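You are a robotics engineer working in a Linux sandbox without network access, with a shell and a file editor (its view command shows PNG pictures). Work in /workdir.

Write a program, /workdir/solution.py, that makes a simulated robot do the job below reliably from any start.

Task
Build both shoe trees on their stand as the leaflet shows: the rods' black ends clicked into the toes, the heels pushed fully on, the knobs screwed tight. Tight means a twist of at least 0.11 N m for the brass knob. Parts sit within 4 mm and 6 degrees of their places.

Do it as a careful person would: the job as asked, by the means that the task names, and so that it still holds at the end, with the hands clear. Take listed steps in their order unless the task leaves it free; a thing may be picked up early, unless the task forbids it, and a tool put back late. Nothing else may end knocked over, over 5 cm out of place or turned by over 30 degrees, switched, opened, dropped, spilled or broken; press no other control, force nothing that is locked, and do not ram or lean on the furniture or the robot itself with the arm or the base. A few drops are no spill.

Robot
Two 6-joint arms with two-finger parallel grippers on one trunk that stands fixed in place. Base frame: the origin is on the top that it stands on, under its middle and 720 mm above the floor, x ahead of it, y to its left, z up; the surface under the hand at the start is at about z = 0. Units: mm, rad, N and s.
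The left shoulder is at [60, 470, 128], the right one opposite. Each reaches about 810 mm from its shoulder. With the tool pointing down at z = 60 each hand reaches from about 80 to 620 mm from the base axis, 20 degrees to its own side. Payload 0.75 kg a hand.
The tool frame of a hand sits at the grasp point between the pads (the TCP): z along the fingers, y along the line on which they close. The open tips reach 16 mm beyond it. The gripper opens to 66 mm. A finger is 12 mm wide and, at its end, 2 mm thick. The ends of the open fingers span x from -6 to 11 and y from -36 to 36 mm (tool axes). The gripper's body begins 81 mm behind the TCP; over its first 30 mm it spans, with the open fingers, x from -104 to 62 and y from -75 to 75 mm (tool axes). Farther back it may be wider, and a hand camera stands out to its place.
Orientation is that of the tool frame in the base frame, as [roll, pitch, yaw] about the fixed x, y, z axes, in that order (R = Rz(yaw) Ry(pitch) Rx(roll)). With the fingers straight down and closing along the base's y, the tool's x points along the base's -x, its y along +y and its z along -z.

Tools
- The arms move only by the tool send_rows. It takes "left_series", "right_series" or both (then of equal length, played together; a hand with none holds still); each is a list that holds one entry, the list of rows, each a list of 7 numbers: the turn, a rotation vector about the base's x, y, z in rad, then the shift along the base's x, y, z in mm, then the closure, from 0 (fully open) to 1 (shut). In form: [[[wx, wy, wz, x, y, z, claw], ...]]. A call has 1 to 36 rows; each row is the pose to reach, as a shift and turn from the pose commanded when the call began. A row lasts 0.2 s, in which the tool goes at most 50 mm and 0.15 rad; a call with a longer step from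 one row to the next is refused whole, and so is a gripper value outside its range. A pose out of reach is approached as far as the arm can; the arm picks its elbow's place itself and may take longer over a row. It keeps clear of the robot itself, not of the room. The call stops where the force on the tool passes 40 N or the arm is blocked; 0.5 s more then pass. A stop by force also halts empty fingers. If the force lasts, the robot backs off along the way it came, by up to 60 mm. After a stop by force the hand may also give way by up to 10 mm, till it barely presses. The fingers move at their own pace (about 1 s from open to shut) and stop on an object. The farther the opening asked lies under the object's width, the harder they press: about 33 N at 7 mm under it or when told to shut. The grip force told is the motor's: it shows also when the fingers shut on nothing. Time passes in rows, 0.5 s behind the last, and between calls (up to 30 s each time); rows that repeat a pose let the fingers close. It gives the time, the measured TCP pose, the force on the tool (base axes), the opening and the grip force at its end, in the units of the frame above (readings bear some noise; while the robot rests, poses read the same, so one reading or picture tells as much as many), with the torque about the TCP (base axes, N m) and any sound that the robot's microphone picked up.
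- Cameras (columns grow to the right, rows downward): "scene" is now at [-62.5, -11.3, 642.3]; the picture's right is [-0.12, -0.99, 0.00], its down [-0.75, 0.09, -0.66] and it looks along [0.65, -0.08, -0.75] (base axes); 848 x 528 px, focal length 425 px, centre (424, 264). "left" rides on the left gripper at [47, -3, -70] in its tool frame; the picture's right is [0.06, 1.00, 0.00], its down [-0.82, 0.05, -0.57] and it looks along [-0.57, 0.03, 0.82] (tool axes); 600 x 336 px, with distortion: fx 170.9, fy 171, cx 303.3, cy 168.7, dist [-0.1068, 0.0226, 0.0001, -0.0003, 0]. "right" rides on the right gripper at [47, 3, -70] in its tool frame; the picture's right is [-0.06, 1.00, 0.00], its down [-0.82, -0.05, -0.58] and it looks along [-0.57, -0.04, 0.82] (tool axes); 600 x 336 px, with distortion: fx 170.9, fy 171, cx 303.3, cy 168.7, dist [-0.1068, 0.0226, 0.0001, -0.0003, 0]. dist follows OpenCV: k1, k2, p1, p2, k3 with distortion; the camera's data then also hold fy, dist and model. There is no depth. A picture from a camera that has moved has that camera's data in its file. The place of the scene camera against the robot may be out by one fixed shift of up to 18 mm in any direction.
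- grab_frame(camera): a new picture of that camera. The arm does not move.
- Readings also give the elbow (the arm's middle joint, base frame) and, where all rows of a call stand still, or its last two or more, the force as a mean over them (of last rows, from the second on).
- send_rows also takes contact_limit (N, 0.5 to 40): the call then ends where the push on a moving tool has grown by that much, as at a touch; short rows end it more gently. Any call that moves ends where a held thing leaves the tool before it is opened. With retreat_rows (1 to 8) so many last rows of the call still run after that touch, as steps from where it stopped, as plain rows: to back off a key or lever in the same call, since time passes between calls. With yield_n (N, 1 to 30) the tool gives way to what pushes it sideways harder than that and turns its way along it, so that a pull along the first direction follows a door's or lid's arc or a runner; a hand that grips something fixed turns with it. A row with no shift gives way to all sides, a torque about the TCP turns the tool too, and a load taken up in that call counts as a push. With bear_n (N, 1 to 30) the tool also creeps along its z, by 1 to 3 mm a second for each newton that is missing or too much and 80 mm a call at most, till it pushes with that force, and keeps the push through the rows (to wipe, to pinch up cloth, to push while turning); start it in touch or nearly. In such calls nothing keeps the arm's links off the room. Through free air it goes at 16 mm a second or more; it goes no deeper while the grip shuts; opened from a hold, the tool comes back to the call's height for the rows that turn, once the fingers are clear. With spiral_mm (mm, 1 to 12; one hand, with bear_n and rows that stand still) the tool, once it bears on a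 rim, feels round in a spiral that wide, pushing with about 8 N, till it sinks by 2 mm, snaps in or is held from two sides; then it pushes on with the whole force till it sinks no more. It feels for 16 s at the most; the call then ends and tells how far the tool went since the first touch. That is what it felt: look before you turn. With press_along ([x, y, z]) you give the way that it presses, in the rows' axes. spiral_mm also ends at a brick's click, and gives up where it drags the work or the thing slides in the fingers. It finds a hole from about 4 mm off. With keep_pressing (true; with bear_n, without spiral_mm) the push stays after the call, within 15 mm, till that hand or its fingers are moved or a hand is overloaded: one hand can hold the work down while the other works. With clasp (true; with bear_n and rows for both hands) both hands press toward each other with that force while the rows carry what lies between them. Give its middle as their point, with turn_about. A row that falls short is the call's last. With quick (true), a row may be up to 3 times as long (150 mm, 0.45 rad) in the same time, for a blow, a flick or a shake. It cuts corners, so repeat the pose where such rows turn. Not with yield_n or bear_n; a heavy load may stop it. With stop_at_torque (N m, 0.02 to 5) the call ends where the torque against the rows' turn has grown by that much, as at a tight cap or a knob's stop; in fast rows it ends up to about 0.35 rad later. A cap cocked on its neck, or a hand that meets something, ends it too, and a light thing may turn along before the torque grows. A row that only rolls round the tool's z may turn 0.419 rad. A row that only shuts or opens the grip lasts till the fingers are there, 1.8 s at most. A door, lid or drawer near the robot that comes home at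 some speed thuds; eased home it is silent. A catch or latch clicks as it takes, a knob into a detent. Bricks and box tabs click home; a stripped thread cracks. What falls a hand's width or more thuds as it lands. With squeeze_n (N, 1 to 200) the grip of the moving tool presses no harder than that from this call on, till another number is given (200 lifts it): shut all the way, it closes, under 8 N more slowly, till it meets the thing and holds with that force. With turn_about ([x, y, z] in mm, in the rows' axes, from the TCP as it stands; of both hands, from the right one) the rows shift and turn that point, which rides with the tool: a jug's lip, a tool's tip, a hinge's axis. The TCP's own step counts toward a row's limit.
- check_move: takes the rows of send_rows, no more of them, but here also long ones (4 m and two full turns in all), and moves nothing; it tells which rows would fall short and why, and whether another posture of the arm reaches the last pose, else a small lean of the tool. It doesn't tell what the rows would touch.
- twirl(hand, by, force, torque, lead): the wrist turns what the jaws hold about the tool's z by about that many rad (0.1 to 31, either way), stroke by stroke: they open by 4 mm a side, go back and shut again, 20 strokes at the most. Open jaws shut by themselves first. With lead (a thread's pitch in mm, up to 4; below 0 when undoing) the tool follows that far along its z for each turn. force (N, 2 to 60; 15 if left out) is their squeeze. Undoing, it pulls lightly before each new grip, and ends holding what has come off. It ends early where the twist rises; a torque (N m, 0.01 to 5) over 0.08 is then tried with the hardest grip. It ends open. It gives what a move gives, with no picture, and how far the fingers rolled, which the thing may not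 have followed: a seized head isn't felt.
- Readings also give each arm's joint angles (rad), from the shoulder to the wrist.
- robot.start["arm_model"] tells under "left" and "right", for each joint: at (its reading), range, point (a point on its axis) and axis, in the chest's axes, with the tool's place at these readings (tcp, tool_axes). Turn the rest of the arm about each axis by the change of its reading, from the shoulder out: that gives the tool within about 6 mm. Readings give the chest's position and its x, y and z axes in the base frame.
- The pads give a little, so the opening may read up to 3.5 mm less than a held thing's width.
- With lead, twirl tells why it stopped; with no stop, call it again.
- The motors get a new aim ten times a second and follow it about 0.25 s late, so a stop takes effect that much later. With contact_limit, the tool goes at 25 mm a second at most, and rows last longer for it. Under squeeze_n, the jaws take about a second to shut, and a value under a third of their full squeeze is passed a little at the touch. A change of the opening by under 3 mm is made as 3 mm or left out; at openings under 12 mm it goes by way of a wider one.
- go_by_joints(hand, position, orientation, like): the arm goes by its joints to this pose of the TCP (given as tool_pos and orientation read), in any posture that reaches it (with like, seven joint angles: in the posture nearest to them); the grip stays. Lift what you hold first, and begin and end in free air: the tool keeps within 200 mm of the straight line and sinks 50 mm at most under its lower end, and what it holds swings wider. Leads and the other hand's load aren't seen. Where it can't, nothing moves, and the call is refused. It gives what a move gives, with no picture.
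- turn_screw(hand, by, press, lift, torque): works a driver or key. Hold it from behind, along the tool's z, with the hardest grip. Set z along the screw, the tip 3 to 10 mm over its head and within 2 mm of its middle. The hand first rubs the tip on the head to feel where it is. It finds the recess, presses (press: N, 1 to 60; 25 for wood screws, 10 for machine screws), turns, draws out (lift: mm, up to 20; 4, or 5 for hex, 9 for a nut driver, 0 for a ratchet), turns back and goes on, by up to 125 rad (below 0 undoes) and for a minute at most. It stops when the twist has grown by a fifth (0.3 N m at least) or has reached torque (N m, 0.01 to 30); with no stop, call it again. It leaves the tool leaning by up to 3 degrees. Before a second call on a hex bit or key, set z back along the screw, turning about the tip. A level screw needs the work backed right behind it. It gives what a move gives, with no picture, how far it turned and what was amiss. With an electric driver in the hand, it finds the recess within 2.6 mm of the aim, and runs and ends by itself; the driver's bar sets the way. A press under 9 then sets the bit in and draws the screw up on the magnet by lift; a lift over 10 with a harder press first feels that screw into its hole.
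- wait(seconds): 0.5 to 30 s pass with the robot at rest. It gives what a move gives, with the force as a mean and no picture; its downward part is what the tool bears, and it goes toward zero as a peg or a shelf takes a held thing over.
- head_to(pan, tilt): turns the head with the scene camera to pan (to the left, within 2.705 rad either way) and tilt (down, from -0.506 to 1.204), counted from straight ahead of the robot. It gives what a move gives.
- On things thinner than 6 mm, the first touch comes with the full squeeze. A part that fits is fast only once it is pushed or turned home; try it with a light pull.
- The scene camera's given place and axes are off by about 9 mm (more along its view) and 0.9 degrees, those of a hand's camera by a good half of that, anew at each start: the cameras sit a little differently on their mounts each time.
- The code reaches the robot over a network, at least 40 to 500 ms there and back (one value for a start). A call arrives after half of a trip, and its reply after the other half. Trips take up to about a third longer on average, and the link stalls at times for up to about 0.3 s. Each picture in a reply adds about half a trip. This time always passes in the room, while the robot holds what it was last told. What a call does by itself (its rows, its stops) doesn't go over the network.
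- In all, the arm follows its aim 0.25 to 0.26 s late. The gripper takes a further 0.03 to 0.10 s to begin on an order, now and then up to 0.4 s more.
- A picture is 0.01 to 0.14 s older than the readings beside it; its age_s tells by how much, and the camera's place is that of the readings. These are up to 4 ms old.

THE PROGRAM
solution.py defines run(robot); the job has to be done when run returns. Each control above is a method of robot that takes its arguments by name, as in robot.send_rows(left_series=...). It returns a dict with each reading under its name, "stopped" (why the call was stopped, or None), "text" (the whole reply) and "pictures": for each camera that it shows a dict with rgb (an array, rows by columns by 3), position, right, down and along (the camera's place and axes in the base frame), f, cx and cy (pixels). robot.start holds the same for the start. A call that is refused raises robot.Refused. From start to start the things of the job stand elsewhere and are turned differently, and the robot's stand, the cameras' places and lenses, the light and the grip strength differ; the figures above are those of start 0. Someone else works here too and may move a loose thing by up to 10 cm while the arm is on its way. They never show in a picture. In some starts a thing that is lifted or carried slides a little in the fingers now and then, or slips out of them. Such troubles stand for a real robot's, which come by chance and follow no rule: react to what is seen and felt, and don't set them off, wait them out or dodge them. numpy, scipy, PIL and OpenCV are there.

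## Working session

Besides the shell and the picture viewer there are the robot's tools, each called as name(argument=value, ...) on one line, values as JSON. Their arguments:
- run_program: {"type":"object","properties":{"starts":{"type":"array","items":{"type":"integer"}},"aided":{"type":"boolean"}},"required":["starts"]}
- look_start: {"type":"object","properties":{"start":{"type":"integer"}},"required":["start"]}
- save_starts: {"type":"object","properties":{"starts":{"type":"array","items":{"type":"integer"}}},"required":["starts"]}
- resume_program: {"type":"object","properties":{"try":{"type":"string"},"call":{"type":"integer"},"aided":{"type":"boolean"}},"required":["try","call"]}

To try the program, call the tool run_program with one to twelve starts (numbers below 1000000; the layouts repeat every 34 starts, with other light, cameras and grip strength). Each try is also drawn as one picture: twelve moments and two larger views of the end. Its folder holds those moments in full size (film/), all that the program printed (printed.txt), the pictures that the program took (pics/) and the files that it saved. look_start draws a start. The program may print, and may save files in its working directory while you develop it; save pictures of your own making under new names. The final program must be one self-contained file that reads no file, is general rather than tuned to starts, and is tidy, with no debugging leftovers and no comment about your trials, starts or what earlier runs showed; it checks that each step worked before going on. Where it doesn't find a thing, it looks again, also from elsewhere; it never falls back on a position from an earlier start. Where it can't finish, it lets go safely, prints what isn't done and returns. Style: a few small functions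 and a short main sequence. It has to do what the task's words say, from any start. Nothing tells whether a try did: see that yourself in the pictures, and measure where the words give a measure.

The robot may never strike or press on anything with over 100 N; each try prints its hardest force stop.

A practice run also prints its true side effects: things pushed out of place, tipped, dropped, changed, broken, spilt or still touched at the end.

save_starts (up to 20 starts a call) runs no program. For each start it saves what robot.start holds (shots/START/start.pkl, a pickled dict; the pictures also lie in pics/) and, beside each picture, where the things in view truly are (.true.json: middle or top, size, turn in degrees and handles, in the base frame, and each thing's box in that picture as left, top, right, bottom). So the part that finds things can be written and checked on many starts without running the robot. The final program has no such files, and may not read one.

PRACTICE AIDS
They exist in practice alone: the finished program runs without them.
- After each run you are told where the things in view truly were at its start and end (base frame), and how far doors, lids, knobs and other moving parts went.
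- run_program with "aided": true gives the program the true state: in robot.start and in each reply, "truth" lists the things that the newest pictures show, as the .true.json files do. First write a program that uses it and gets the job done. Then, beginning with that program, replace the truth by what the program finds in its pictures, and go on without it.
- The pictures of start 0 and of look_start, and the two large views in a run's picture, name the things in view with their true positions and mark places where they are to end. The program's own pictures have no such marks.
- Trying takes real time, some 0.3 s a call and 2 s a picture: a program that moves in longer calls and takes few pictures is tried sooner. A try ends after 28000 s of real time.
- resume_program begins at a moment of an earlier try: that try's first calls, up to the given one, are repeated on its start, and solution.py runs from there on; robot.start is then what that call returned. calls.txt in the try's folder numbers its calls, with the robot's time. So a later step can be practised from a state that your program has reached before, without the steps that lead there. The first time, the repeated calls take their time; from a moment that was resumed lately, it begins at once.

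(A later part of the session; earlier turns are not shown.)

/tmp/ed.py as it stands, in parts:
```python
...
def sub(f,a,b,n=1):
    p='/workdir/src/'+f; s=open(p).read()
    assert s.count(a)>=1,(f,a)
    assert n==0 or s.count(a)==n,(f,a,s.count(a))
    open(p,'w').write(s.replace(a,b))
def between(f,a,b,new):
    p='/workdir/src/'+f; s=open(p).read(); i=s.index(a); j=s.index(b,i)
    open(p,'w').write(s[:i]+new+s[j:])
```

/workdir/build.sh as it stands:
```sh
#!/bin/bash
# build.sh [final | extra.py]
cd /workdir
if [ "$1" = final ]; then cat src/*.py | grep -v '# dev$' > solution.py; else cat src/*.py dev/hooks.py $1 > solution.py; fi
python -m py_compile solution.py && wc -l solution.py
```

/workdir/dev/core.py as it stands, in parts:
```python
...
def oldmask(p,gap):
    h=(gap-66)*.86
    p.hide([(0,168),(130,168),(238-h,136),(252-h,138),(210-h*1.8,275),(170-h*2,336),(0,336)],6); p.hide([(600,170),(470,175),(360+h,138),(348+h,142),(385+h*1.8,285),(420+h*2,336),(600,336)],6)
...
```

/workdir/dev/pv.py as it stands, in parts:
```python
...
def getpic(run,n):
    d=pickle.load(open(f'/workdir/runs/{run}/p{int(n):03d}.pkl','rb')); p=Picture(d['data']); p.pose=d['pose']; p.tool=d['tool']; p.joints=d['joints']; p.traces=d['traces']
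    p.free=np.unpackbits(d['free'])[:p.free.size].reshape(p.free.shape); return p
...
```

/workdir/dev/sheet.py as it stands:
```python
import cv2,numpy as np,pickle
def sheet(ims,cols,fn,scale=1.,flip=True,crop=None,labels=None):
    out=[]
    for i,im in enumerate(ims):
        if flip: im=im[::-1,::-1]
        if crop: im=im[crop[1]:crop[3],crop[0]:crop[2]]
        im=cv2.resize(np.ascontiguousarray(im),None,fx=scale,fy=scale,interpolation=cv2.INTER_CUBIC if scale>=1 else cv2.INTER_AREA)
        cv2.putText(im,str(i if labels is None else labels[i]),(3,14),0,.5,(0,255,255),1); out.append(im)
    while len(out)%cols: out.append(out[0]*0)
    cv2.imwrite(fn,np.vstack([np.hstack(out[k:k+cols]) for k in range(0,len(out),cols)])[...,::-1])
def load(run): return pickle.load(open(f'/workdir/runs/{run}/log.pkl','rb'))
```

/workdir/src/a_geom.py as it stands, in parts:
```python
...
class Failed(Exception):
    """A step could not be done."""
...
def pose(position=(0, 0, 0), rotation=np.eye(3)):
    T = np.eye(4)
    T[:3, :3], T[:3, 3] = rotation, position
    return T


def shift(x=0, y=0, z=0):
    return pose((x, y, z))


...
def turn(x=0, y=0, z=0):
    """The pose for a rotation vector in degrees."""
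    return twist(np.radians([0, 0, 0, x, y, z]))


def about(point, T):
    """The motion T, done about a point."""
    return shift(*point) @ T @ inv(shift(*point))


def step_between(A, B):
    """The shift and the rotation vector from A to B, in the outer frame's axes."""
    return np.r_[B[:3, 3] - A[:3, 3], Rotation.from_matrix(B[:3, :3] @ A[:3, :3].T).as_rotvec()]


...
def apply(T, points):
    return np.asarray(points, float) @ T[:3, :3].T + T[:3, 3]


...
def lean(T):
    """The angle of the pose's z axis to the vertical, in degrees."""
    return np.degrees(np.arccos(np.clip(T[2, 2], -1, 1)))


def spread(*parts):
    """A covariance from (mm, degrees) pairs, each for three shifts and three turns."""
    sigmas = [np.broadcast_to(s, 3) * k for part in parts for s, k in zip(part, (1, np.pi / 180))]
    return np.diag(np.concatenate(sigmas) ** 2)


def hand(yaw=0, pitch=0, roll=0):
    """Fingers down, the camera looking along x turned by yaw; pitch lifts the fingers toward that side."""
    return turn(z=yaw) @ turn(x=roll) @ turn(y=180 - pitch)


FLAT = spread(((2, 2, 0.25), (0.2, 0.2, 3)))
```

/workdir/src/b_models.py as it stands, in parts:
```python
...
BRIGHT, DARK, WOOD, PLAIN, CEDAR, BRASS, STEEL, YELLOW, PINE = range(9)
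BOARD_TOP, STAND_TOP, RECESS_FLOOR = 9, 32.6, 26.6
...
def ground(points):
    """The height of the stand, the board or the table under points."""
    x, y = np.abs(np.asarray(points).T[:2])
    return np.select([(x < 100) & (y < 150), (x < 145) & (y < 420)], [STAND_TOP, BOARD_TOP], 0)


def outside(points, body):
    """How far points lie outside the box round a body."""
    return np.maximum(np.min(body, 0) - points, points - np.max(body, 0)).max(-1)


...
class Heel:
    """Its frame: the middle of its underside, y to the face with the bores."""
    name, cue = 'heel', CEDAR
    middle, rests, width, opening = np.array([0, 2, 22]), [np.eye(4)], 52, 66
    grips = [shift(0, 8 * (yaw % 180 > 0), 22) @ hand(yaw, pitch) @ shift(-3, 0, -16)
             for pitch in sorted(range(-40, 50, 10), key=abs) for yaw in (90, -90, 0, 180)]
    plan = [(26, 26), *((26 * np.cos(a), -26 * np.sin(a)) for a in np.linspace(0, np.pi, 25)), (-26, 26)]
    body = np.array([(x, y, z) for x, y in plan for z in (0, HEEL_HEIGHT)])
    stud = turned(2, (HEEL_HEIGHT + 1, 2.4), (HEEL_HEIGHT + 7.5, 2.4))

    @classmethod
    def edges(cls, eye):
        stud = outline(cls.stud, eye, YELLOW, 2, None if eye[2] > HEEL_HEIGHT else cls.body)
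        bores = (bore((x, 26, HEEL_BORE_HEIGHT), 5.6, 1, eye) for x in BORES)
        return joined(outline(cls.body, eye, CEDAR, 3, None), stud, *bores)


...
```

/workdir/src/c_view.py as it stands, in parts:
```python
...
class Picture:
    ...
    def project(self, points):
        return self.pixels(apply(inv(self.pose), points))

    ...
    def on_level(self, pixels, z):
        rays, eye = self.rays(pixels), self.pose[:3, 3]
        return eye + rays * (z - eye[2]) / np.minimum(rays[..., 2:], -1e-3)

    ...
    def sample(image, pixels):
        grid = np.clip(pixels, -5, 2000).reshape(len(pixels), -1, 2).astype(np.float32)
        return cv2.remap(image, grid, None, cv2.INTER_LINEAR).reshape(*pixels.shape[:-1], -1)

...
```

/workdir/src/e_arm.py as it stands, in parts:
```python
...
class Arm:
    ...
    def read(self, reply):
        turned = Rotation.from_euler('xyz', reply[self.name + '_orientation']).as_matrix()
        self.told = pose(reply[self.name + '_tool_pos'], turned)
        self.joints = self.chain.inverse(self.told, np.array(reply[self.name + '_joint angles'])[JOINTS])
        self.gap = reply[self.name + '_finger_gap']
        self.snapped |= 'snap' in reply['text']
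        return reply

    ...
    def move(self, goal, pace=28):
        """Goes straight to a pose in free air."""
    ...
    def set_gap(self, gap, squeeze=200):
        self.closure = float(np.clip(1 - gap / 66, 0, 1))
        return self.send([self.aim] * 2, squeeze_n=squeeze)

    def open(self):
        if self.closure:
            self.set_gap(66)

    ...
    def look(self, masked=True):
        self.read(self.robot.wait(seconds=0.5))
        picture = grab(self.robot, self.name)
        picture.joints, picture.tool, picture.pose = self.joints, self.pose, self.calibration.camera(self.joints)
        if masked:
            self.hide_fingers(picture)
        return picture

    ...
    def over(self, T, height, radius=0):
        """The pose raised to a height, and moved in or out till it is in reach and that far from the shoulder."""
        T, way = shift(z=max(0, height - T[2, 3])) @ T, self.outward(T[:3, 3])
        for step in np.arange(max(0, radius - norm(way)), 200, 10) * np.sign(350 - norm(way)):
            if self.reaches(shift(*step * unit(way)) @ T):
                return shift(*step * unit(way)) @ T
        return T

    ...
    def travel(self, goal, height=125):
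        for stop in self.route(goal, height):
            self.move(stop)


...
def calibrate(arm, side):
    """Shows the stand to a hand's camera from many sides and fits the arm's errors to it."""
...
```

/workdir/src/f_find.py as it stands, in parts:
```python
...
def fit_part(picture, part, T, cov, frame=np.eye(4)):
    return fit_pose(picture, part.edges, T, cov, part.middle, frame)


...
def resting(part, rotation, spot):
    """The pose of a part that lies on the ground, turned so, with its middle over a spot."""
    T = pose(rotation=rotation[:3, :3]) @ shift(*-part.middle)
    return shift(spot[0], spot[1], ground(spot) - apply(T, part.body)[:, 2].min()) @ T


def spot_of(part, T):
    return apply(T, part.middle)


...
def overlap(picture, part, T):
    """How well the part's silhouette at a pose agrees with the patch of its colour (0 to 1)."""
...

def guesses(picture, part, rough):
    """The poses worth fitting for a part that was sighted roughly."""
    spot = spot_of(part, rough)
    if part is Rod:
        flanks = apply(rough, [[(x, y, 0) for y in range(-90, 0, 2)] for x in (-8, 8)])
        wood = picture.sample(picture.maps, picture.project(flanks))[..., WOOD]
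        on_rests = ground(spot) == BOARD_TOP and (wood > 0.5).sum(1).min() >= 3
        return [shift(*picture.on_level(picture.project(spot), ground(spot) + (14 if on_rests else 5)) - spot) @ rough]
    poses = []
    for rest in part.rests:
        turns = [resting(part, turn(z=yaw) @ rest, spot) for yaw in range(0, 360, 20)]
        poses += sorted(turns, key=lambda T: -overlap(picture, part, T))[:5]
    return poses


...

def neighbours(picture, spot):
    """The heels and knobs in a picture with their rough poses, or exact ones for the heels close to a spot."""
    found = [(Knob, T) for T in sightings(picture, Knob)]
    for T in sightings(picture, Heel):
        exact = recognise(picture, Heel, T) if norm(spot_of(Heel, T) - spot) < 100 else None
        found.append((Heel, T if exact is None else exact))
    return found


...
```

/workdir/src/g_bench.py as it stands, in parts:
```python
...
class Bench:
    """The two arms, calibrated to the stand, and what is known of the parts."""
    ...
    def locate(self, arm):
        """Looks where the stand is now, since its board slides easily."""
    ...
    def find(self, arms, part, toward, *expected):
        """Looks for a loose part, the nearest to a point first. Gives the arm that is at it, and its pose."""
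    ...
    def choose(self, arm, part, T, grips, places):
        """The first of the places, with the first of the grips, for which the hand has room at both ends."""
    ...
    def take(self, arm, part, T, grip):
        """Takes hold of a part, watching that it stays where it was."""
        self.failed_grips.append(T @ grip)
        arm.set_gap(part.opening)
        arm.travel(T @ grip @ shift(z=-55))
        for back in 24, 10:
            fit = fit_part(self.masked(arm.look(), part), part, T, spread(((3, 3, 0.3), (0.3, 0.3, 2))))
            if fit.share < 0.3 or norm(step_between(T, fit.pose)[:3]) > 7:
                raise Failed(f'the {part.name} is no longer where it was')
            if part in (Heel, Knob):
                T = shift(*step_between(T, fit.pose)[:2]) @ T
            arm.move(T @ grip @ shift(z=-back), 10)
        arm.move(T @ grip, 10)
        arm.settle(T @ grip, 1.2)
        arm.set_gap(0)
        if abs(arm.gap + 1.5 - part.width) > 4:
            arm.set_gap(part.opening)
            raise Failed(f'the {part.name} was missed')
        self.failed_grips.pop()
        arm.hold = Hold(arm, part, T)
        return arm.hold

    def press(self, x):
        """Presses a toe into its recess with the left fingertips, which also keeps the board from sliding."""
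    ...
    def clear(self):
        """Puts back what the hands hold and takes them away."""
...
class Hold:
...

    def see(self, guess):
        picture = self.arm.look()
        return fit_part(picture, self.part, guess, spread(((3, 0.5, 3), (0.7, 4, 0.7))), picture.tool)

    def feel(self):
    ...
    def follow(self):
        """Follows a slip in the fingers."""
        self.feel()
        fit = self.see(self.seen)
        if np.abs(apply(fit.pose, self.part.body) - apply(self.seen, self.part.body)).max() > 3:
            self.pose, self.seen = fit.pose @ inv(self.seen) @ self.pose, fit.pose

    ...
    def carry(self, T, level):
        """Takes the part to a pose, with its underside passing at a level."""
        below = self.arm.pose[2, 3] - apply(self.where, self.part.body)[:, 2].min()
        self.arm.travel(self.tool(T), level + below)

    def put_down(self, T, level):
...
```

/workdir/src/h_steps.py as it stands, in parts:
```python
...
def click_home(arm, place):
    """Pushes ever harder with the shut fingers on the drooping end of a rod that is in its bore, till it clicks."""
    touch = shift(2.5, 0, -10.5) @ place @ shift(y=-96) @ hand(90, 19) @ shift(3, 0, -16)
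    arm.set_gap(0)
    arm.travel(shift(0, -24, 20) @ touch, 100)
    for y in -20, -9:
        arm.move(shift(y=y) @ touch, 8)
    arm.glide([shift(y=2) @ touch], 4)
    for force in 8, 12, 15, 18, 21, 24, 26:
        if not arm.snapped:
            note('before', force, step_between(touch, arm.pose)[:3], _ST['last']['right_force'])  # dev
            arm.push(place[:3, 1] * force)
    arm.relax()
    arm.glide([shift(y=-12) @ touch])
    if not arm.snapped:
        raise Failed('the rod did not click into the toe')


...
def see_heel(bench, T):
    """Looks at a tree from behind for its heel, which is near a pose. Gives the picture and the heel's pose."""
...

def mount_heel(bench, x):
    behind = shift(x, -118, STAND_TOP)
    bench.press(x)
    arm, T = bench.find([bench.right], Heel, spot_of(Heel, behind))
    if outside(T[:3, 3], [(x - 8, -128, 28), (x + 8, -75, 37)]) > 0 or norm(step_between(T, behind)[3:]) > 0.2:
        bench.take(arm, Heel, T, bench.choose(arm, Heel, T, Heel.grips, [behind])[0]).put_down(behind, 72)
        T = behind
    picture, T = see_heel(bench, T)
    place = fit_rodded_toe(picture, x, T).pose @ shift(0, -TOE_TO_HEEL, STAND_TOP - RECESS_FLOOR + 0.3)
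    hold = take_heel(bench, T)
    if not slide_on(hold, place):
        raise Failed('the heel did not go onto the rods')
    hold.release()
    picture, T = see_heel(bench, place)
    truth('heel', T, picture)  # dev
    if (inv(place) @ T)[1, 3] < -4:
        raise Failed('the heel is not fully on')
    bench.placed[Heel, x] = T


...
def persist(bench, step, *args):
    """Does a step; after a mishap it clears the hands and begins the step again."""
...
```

```bash
cd /workdir; cat dev/core.py | head -70; cat dev/heels.py; ls dev /tmp/w | head -120 | tr '\n' ' '
```

```text
import glob,sys,pickle
sys.path.insert(0,'/workdir/dev')
from sheet import *
_src={f.split('/')[-1]:open(f).read() for f in sorted(glob.glob('/workdir/src/*.py'))}
for k in sorted(_src): exec(compile(_src[k],k,'exec'))
np.set_printoptions(precision=2,suppress=True,linewidth=170)
def reading(r,n): return pose(r[n+'_tool_pos'],Rotation.from_euler('xyz',r[n+'_orientation']).as_matrix())
def show(rgb,traces,sc=2):
    im=cv2.resize(np.uint8(np.clip(rgb,0,255)),None,fx=sc,fy=sc,interpolation=cv2.INTER_CUBIC)
    for px,found,good in traces:
        for u,g in zip(px,good):
            if np.abs(u).max()<3000: cv2.circle(im,tuple(np.int32((u+.5)*sc*16-8)),10,(0,255,0) if g else (255,0,0),-1,cv2.LINE_AA,4)
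    return im
def oldmask(p,gap):
    h=(gap-66)*.86
    p.hide([(0,168),(130,168),(238-h,136),(252-h,138),(210-h*1.8,275),(170-h*2,336),(0,336)],6); p.hide([(600,170),(470,175),(360+h,138),(348+h,142),(385+h*1.8,285),(420+h*2,336),(600,336)],6)
def replay(run,name,stand=shift(345,-25,0),verbose=False):
    s,L=load(run); ch=Chain(s['arm_model'][name],np.array([0,0,128.]))
    mount=inv(reading(s,name))@Picture(s['pictures'][name]).pose; cal=Calibration(ch,mount,stand); out={}
    for rnd in (0,1):
      if rnd: cal.cov=cal.cov*9+Calibration(ch,mount,stand).cov*.002
      for i,l in enumerate(L):
        if l['cam']!=name: continue
        p=Picture(l['pic']); q=ch.inverse(p.pose@inv(mount),l['q']); p.gap=l['r'][name+'_finger_gap']; oldmask(p,p.gap)
        p.free[cv2.dilate(p.maps[...,CEDAR],np.ones((5,5)))>.7]=0
        before=cal.camera(q); p.joints=q
        f=cal.fit_stand(p); p.pose=cal.camera(q); p.fit=f; p.q=q; p.tool=cal.tool(q)
        p.free[:]=1; oldmask(p,p.gap)
        if verbose and not rnd: print(i,round(f.share,2),f.count,step_between(before,p.pose)*[1,1,1,57,57,57])
        out[i]=p
    return cal,out
def dev_run(robot):
    bench = Bench(robot)
    bench.clear(); calibrate(bench.right, -1); bench.clear(); bench.locate(bench.right); checkpoint(bench, 'cal')
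    def step(bench, x):
        behind = shift(x, -118, STAND_TOP)
        arm, T = bench.find([bench.right], Heel, spot_of(Heel, behind))
        bench.take(arm, Heel, T, bench.choose(arm, Heel, T, Heel.grips, [behind])[0]).put_down(behind, 72)
        bench.placed[Heel, x] = behind
    for x in TREES:
        persist(bench, step, x); bench.clear()
    print('ok')
/tmp/w: log.txt t1.py t2.py t3.py t4.py  dev: an1.py an2.py base0.py base1.py core.py g1.py g2.py g3.py g4.py g5.py g6.py go.py heels.py hooks.py k1.pkl k1.py k2.py k3.py k4.py k5.py kin.py kv.py lay.py lg.sh one.py poses.pkl pv.py shape.py sheet.py sol_020.py sol_024.py sol_026.py sol_028.py src_013 src_020 t1.py t10.py t11.py t12.py t13.py t14.py t15.py t2.py t20.py t21.py t22.py t23.py t24.py t25.py t26.py t27.py t28.py t29.py t3.py t30.py t31.py t32.py t33.py t34.py t35.py t36.py t37.py t38.py t39.py t4.py t5.py t6.py t7.py t8.py t9.py vis0.py x1.py x2.py x3.py x4.py x5.py x6.py z1.py 
```

```bash
cd /workdir; cat dev/pv.py; python dev/pv.py runs/028_start3088 89 90 91 2>&1 | tail -3
```

```text
"""pv.py run n1 n2 ... [-c size] : sheet of logged pictures with fit traces"""
import sys; from core import *
def getpic(run,n):
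    d=pickle.load(open(f'/workdir/runs/{run}/p{int(n):03d}.pkl','rb')); p=Picture(d['data']); p.pose=d['pose']; p.tool=d['tool']; p.joints=d['joints']; p.traces=d['traces']
    p.free=np.unpackbits(d['free'])[:p.free.size].reshape(p.free.shape); return p
if __name__=='__main__':
    a=sys.argv[1:]; size=None
    if '-c' in a: k=a.index('-c'); size=int(a[k+1]); a=a[:k]+a[k+2:]
    ims=[];lab=[]
    for x in a:
        if '_start' in x: run=x; continue
        p=getpic(run,x); rgb=255*(np.clip(p.rgb,0,255)/255)**.8*(1-.15*(1-p.free[...,None])*np.array([1,1,0])); lab.append(x)
        if size:
            sc=max(1,round(400/size)); im=show(rgb,p.traces[-1:],sc); c=np.median(p.traces[-1][0],0) if p.traces else np.array([300,168])
            c=np.int32(np.clip(c,size/2,np.array(rgb.shape[1::-1])-size/2)*sc); h=size*sc//2; ims.append(im[c[1]-h:c[1]+h,c[0]-h:c[0]+h])
        else: ims.append(cv2.resize(show(rgb,p.traces,2),(750,420),interpolation=cv2.INTER_AREA))
    sheet(ims,min(len(ims),4 if size else 2),'/workdir/v/a.png',flip=False,labels=lab)
    d=pickle.load(open(f'/workdir/runs/{run}/p{int(n):03d}.pkl','rb')); p=Picture(d['data']); p.pose=d['pose']; p.tool=d['tool']; p.joints=d['joints']; p.traces=d['traces']
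                  ~~~~^^^^^^^^^^^^^^^^^^^^^^^^^^^^^^^^^^^^^^^^^^^^^^^
FileNotFoundError: [Errno 2] No such file or directory: '/workdir/runs/runs/028_start3088/p089.pkl'
```

```bash
cd /workdir; python dev/pv.py 028_start3088 89 90 91 95 2>&1 | tail -3
```

```text
(no output)
```

View /workdir/v/a.png

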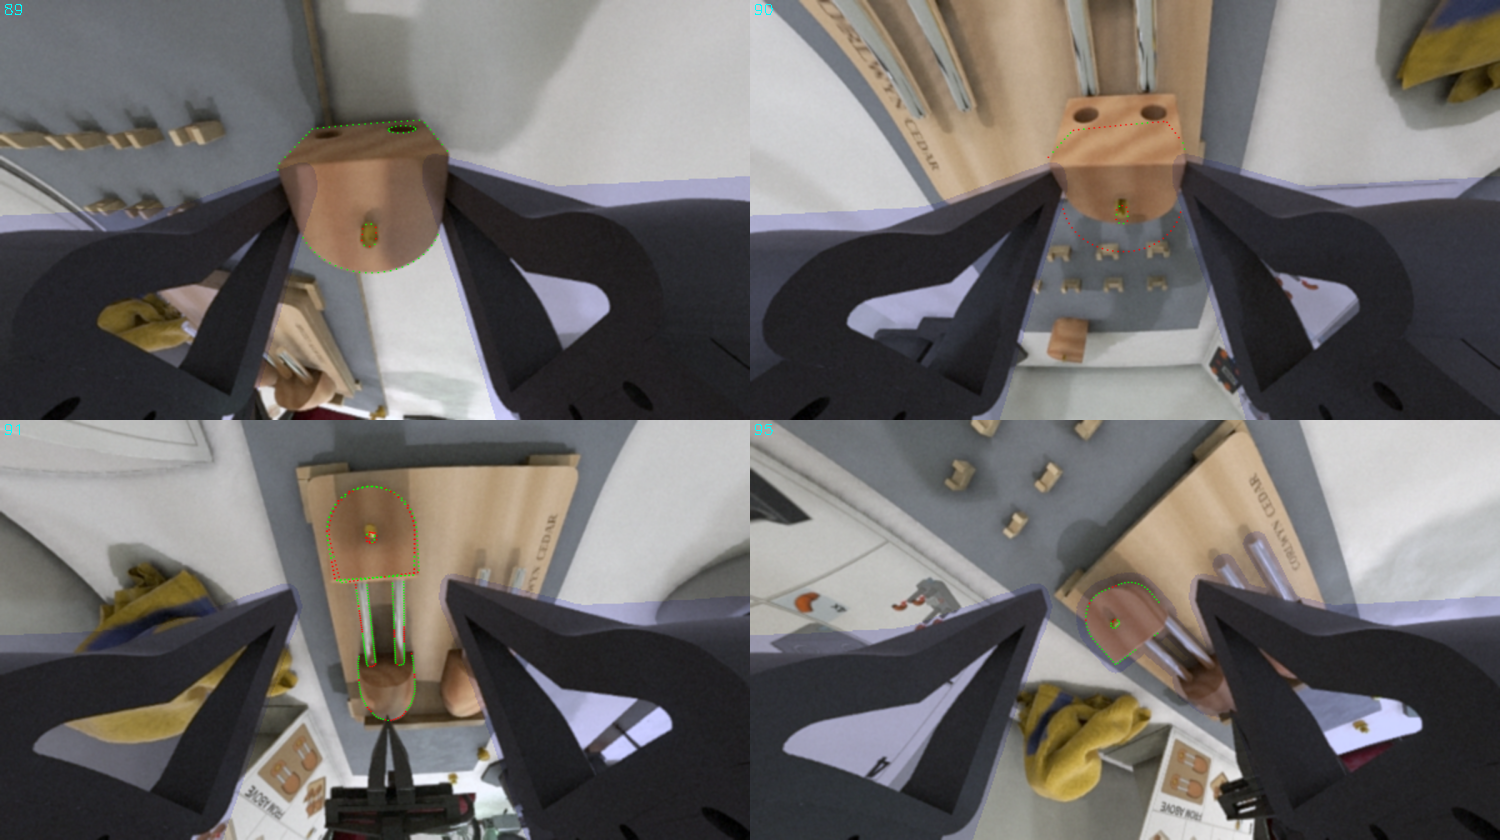

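```bash
cd /workdir; cp -r src dev/src_028; cat > /tmp/w/t5.py <<'E'
import sys; sys.path.insert(0,'/workdir/dev')
from pv import *
import time
def note(*a): pass
import core; core.note=note
p0=getpic('028_start3088',89); p=getpic('028_start3088',90)
seen=shift(-5.8,-.2,35.8)@turn(z=-90.5)@turn(x=180)
cov=spread(((3, 0.5, 3), (0.7, 4, 0.7)))
for cand in (turn(z=-90)@turn(x=180),turn(z=-90)@turn(y=180),turn(z=90)@turn(y=180),turn(z=90)@turn(x=180)):
    f=fit_part(p0,Heel,shift(-5.8,-.2,35.8)@cand,cov,p0.tool); print(round(f.share,2),f.count)
    if f.share>.8: seen=f.pose
t=time.time()
for z in (0,7,14):
  for piv in (0,-15,15,-30,30):
    g=about((3,0,8),turn(y=piv))@shift(z=z)@seen
    f=fit_part(p,Heel,g,cov,p.tool); print(z,piv,round(f.share,2),f.count,step_between(seen,f.pose)*[1,1,1,57,57,57])
print(time.time()-t)
E
python /tmp/w/t5.py
```

```text
0.33 21
0.92 82
0.33 21
0.92 82
0 0 0.23 16 [-5.27  0.37 15.96 -0.2  -5.08 -1.43]
0 -15 0.2 14 [-15.31  -0.2   11.21   0.09 -20.72   1.07]
0 15 0.94 107 [13.69  1.57 21.97 -1.99 25.64  1.4 ]
0 -30 0.24 16 [-22.35  -0.32  -2.19   0.12 -33.08  -0.07]
0 30 0.94 107 [13.78  1.57 21.89 -1.99 25.92  1.41]
7 0 0.23 25 [ 5.1   0.28 13.31  0.01  7.    0.07]
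7 -15 0.19 13 [-16.23   0.14   9.2   -0.51 -20.08   0.39]
7 15 0.94 107 [13.67  1.55 22.02 -1.96 25.61  1.42]
7 -30 0.2 13 [-27.17   0.37  -1.64   0.92 -41.3    0.4 ]
7 30 0.94 107 [13.77  1.57 21.94 -1.99 25.89  1.41]
14 0 0.9 103 [13.42  1.41 22.37 -1.54 24.96  1.31]
14 -15 0.22 15 [-13.33   0.1   14.57  -0.14 -16.85   1.15]
14 15 0.94 107 [13.65  1.55 22.07 -1.95 25.58  1.41]
14 -30 0.2 13 [-26.47   0.45   1.67   0.56 -38.69   0.9 ]
14 30 0.92 105 [13.75  1.56 21.97 -1.98 25.87  1.42]
0.9702925682067871
```

```bash
cd /workdir; python - <<'E'
import glob,re,numpy as np
S={}
for d in sorted(glob.glob('runs/02[4-8]_*')):
    for l in open(d+'/log.txt'):
        m=re.search(r'fit_part pic(\d+) (Toe|Heel) <[^>]*> arr <[^>]*> -> Fit\((\S+) n(\d+) <[^>]*> \[(.*?)\]',l)
        if m: S.setdefault(m.group(2),[]).append((float(m.group(3)),d[5:],m.group(1),m.group(5)))
for k,v in S.items():
    v.sort(); print(k,len(v),np.percentile([x[0] for x in v],[1,5,25,50,95])); [print('  ',x) for x in v[:8]]
E
```

```text
Toe 246 [0.699 0.73  0.81  0.86  0.95 ]
   (0.62, '026_start1050', '50', ' 0.5 -0.   0.1 -0.1 -0.5  0.1')
   (0.63, '024_start52', '39', ' 1.2 -0.  -0.1 -0.  -1.  -0.2')
   (0.69, '026_start1033', '38', '-0.  -0.   0.1 -0.2 -0.  -0.1')
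   (0.71, '024_start43', '38', '-0.1 -0.1  0.2 -0.  -0.1  0.2')
   (0.71, '028_start3060', '39', ' 0.4  0.1  0.3  0.2 -0.4  0.1')
   (0.71, '028_start3062', '38', ' 1.2 -0.1 -0.  -0.  -0.9  0.2')
   (0.72, '024_start41', '39', ' 1.5  0.   0.1  0.1 -1.1  0.2')
   (0.72, '028_start3068', '44', ' 0.7 -0.  -0.1  0.  -0.5  0.2')
Heel 387 [0.3286 0.37   0.54   0.8    0.94  ]
   (0.23, '028_start3088', '90', '-4.3  0.2 17.2 -0.2 -1.3 -1. ')
   (0.26, '025_start43', '97', ' 0.4  0.2 -0.3 -0.5 -3.9  0.7')
   (0.27, '028_start3068', '157', ' 0.1  0.1  1.1  0.4 -4.9 -0.3')
   (0.32, '026_start1041', '146', ' 0.2  0.1  1.5 -0.  -4.4  0.3')
   (0.33, '024_start66', '186', ' 1.3  0.7  1.   0.2 -3.1 -0. ')
   (0.34, '024_start41', '183', ' 1.7  0.2 -0.2 -0.  -5.7 -0.4')
   (0.34, '024_start41', '190', ' 2.7  0.4  0.  -0.6 -4.4  0.1')
   (0.34, '026_start1042', '155', '-0.7  1.1  5.5  0.1  0.3 -0.1')
```

```bash
cd /workdir; cat /tmp/ed.py; python - <<'E'
exec(open('/tmp/ed.py').read())
sub('g_bench.py','''    def see(self, guess):
        picture = self.arm.look()
        return fit_part(picture, self.part, guess, spread(((3, 0.5, 3), (0.7, 4, 0.7))), picture.tool)
''','''    def see(self, *guesses):
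        """Fits the part in the fingers, from the first guess that proves good or else from the best."""
        picture, fits = self.arm.look(), []
        for guess in guesses:
            fits.append(fit_part(picture, self.part, guess, spread(((3, 0.5, 3), (0.7, 4, 0.7))), picture.tool))
            if fits[-1].share > 0.6:
                break
        return max(fits, key=lambda fit: fit.share)
''')
sub('g_bench.py','''        fit = self.see(self.seen)
        if np.abs(''','''        slips = product((0, 12), (0, 15, -15, 30, -30))
        fit = self.see(*(about((3, 0, 8), turn(y=pivot)) @ shift(z=slide) @ self.seen for slide, pivot in slips))
        if np.abs(''')
sub('h_steps.py','''    arm.set_gap(0)
    arm.travel(shift(0, -24, 20) @ touch, 100)
''','''    arm.move(arm.over(arm.pose, 100))
    arm.set_gap(0)
    arm.travel(shift(0, -24, 20) @ touch, 100)
''')
sub('h_steps.py','''        if not arm.snapped:
            note('before\'''','''        slid_off = step_between(touch, arm.pose)[1] > 9
        if not (arm.snapped or slid_off):
            note('before\'''')
E
grep -n "def click_home" -A22 src/h_steps.py
```

```text
import re
def sub(f,a,b,n=1):
    p='/workdir/src/'+f; s=open(p).read()
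    assert s.count(a)>=1,(f,a)
    assert n==0 or s.count(a)==n,(f,a,s.count(a))
    open(p,'w').write(s.replace(a,b))
def between(f,a,b,new):
    p='/workdir/src/'+f; s=open(p).read(); i=s.index(a); j=s.index(b,i)
    open(p,'w').write(s[:i]+new+s[j:])
101:def click_home(arm, place):
102-    """Pushes ever harder with the shut fingers on the drooping end of a rod that is in its bore, till it clicks."""
103-    touch = shift(2.5, 0, -10.5) @ place @ shift(y=-96) @ hand(90, 19) @ shift(3, 0, -16)
104-    arm.move(arm.over(arm.pose, 100))
105-    arm.set_gap(0)
106-    arm.travel(shift(0, -24, 20) @ touch, 100)
107-    for y in -20, -9:
108-        arm.move(shift(y=y) @ touch, 8)
109-    arm.glide([shift(y=2) @ touch], 4)
110-    for force in 8, 12, 15, 18, 21, 24, 26:
111-        slid_off = step_between(touch, arm.pose)[1] > 9
112-        if not (arm.snapped or slid_off):
113-            note('before', force, step_between(touch, arm.pose)[:3], _ST['last']['right_force'])  # dev
114-            arm.push(place[:3, 1] * force)
115-    arm.relax()
116-    arm.glide([shift(y=-12) @ touch])
117-    if not arm.snapped:
118-        raise Failed('the rod did not click into the toe')
119-
120-
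121-def fit_rod(bench, x, side):
122-    bench.press(x)
123-    place, filled = see_bore(bench, x, side)
```

```bash
cd /workdir; python - <<'E'
exec(open('/tmp/ed.py').read())
sub('b_models.py','''    middle, rests, width, opening = np.array([0, 2, 22]), [np.eye(4)], 52, 66
    grips = [shift(0, 8 * (yaw % 180 > 0), 22) @ hand(yaw, pitch) @ shift(-3, 0, -16)
             for pitch in sorted(range(-40, 50, 10), key=abs) for yaw in (90, -90, 0, 180)]
''','''    middle, width, opening = np.array([0, 2, 22]), 52, 66
    rests = [np.eye(4), *(turn(x=90) @ turn(z=roll) for roll in range(0, 360, 30))]
    grips = [shift(0, 8 * (yaw % 180 > 0), 22) @ hand(yaw, pitch) @ shift(-3, 0, -16)
             for pitch in sorted(range(-100, 110, 10), key=abs) for yaw in (90, -90, 0, 180)]
''')
between('f_find.py','def guesses(','def neighbours','''def guesses(picture, part, rough, rest):
    """The poses worth fitting for a part that was sighted roughly and lies in one of its ways."""
    spot = spot_of(part, rough)
    if part is Rod:
        flanks = apply(rough, [[(x, y, 0) for y in range(-90, 0, 2)] for x in (-8, 8)])
        wood = picture.sample(picture.maps, picture.project(flanks))[..., WOOD]
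        on_rests = ground(spot) == BOARD_TOP and (wood > 0.5).sum(1).min() >= 3
        return [shift(*picture.on_level(picture.project(spot), ground(spot) + (14 if on_rests else 5)) - spot) @ rough]
    turns = [resting(part, turn(z=yaw) @ rest, spot) for yaw in range(0, 360, 20)]
    return sorted(turns, key=lambda T: -overlap(picture, part, T))[:5]


def fits_from(picture, part, guess):
    """Fits a part as leaning and as lying flat, which is the likelier."""
    loose = fit_part(picture, part, guess, spread(((4, 4, 3), (5, 5, 8)))).pose
    flat = shift(*spot_of(part, loose)[:2] - spot_of(part, guess)[:2]) @ guess
    flat = about(spot_of(part, flat), turn(z=np.degrees(step_between(guess, loose)[5]))) @ flat
    leaning, lying = fit_part(picture, part, loose, spread((2, 3))), fit_part(picture, part, flat, FLAT)
    lying.share += 0.15
    return leaning, lying


def recognise(picture, part, rough):
    """Fits a part that was sighted roughly, the right way up or else fallen over. Gives its pose, or None."""
    fits = []
    for rests in part.rests[:1], part.rests[1:]:
        fits += [fit for rest in rests for guess in guesses(picture, part, rough, rest)
                 for fit in fits_from(picture, part, guess)]
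        best = max(fits, key=lambda fit: fit.share * (fit.count > 25))
        if best.share > 0.85:
            break
    note('best', best)  # dev
    return best.pose if best.share > 0.65 and best.count > 25 else None


''')
sub('h_steps.py','''def mount_heel(bench, x):
    behind = shift(x, -118, STAND_TOP)
    bench.press(x)
    arm, T = bench.find([bench.right], Heel, spot_of(Heel, behind))
    if outside(T[:3, 3], [(x - 8, -128, 28), (x + 8, -75, 37)]) > 0 or norm(step_between(T, behind)[3:]) > 0.2:
        bench.take(arm, Heel, T, bench.choose(arm, Heel, T, Heel.grips, [behind])[0]).put_down(behind, 72)
        T = behind
    picture, T = see_heel(bench, T)
''','''def fetch_heel(bench, x):
    """Stands a heel behind a tree's rods and gives its pose. One that has fallen over may have to be swung round first."""
    behind, expected = shift(x, -118, STAND_TOP), []
    for _ in range(4):
        arm, T = bench.find([bench.right], Heel, spot_of(Heel, behind), *expected)
        if outside(T[:3, 3], [(x - 8, -128, 28), (x + 8, -75, 37)]) < 0 and norm(step_between(T, behind)[3:]) < 0.2:
            return T
        swung = [about(spot_of(Heel, T), turn(z=yaw)) @ T for yaw in (90, -90, 50, -50) if lean(T) > 45]
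        grip, place = bench.choose(arm, Heel, T, Heel.grips, [behind, *swung])
        bench.take(arm, Heel, T, grip).put_down(place, 72)
        if place is behind:
            return behind
        expected = [place]
    raise Failed('the heel could not be stood up')


def mount_heel(bench, x):
    bench.press(x)
    picture, T = see_heel(bench, fetch_heel(bench, x))
''')
E
cat > /tmp/w/t6.py <<'E'
import sys,re; sys.path.insert(0,'/workdir/dev')
from pv import *
import core,time
best=[]
core.note=lambda *a: best.append(a[1])
n=0
for d in sorted(glob.glob('/workdir/runs/02[678]_*')):
    for l in open(d+'/log.txt'):
        m=re.search(r'recognise pic(\d+) Heel <(\S+) (\S+) (\S+) \|[^>]*> -> (.*)',l)
        if m:
            p=getpic(d.split('/')[-1],m.group(1))
            if p.tool is None: continue
            # undo the cover that was drawn over the heel afterwards
            rough=shift(*map(float,m.group(2,3,4)))
            old=m.group(5)
            oldp=re.match(r'<(\S+) (\S+) (\S+) \| h(\S+) z\((\S+) (\S+)',old)
            free=p.free.copy()
            p.free[:]=1; oldmask(p,66)
            t=time.time(); T=core.recognise(p,Heel,rough); t=time.time()-t; n+=1
            diff=None if T is None or not oldp else norm(T[:3,3]-np.array(list(map(float,oldp.group(1,2,3)))))
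            if t>2.5 or diff is None or diff>2: print(d[-8:],m.group(1),old[:60],'| new',None if T is None else (T[:3,3].round(1),round(lean(T))),round(best[-1].share,2),round(t,1),flush=True)
print(n)
E
cd /tmp/w && timeout 560 python t6.py
```

```text
tart2040 15 None | new (array([-64.1, 195.4,  43.9]), 95) 0.68 8.0
tart2040 22 <-67.4 225.2 9.1 | h-82.6 z(-0.0 0.0 +)> | new (array([-70.6, 207.7,  38.8]), 96) 0.71 8.8
tart2040 25 None | new (array([-64. , 196. ,  44.3]), 96) 0.72 9.3
tart2051 21 None | new (array([-73.2, 196.2,  57.6]), 110) 0.76 10.0
tart2060 15 None | new (array([-65.5, 192.7,  46.1]), 95) 0.74 10.2
tart2060 21 None | new (array([-65.2, 194.3,  46.4]), 98) 0.73 8.5
tart2060 28 None | new (array([-66. , 194.1,  46.9]), 98) 0.75 10.2
tart2062 21 None | new (array([-63.9, 192.6,  43.6]), 92) 0.75 10.8
tart2071 21 None | new (array([-70.9, 200.2,  40.9]), 92) 0.71 10.0
tart2073 21 None | new (array([-67.6, 192.3,  47.9]), 97) 0.7 9.5
tart3084 69 <-138.7 -235.6 10.4 | h55.4 z(11.7 -1.8 +)> | new (array([-132.5, -236.9,    9.1]), 3) 0.94 0.6
90
```

```bash
cd /workdir; python - <<'E'
exec(open('/tmp/ed.py').read())
sub('f_find.py','''    """Fits a part as leaning and as lying flat, which is the likelier."""
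''','''    """Fits a part as leaning and as lying flat. Flat is the likelier, and fallen over the least likely."""
''')
sub('f_find.py','''    lying.share += 0.15
    return leaning, lying
''','''    doubt = 0.2 * (lean(guess) > 45)
    leaning.share, lying.share = leaning.share - doubt, lying.share + 0.15 - doubt
    return leaning, lying
''')
E
cat > dev/fallen.py <<'E'
def dev_run(robot):
    bench = Bench(robot)
    bench.clear(); calibrate(bench.right, -1); bench.clear(); bench.locate(bench.right)
    for x in (62, -62): bench.placed[Toe, x] = shift(x, 200, 9)
    rng = np.random.default_rng(int(abs(robot.start['right_tool_pos'][0]) * 1000 + abs(robot.start['pictures']['scene']['position'][0]) * 1000))
    def topple(bench, x, k):
        behind = shift(x, -118, STAND_TOP)
        arm, T = bench.find([bench.right], Heel, spot_of(Heel, behind))
        hold = bench.take(arm, Heel, T, bench.choose(arm, Heel, T, Heel.grips, [behind])[0])
        spot = (rng.uniform(-60, 60), rng.uniform(-160, -150), 72) if k % 2 == 0 else (rng.uniform(-112, -102), rng.uniform(-140, -60), 72)
        hold.carry(shift(*spot) @ turn(z=rng.uniform(-25, 25)), 72)
        arm.set_gap(66); arm.hold = None; robot.wait(seconds=1); arm.travel(shift(z=60) @ arm.pose)
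        bench.clear()
    for k in range(4):
        persist(bench, topple, -50, k)
        note('======== RECOVER', k)
        persist(bench, fetch_heel, -50); bench.clear()
        note('======== DONE', k)
    print('ok')
E
./build.sh dev/fallen.py
```

```text
1955 solution.py
```

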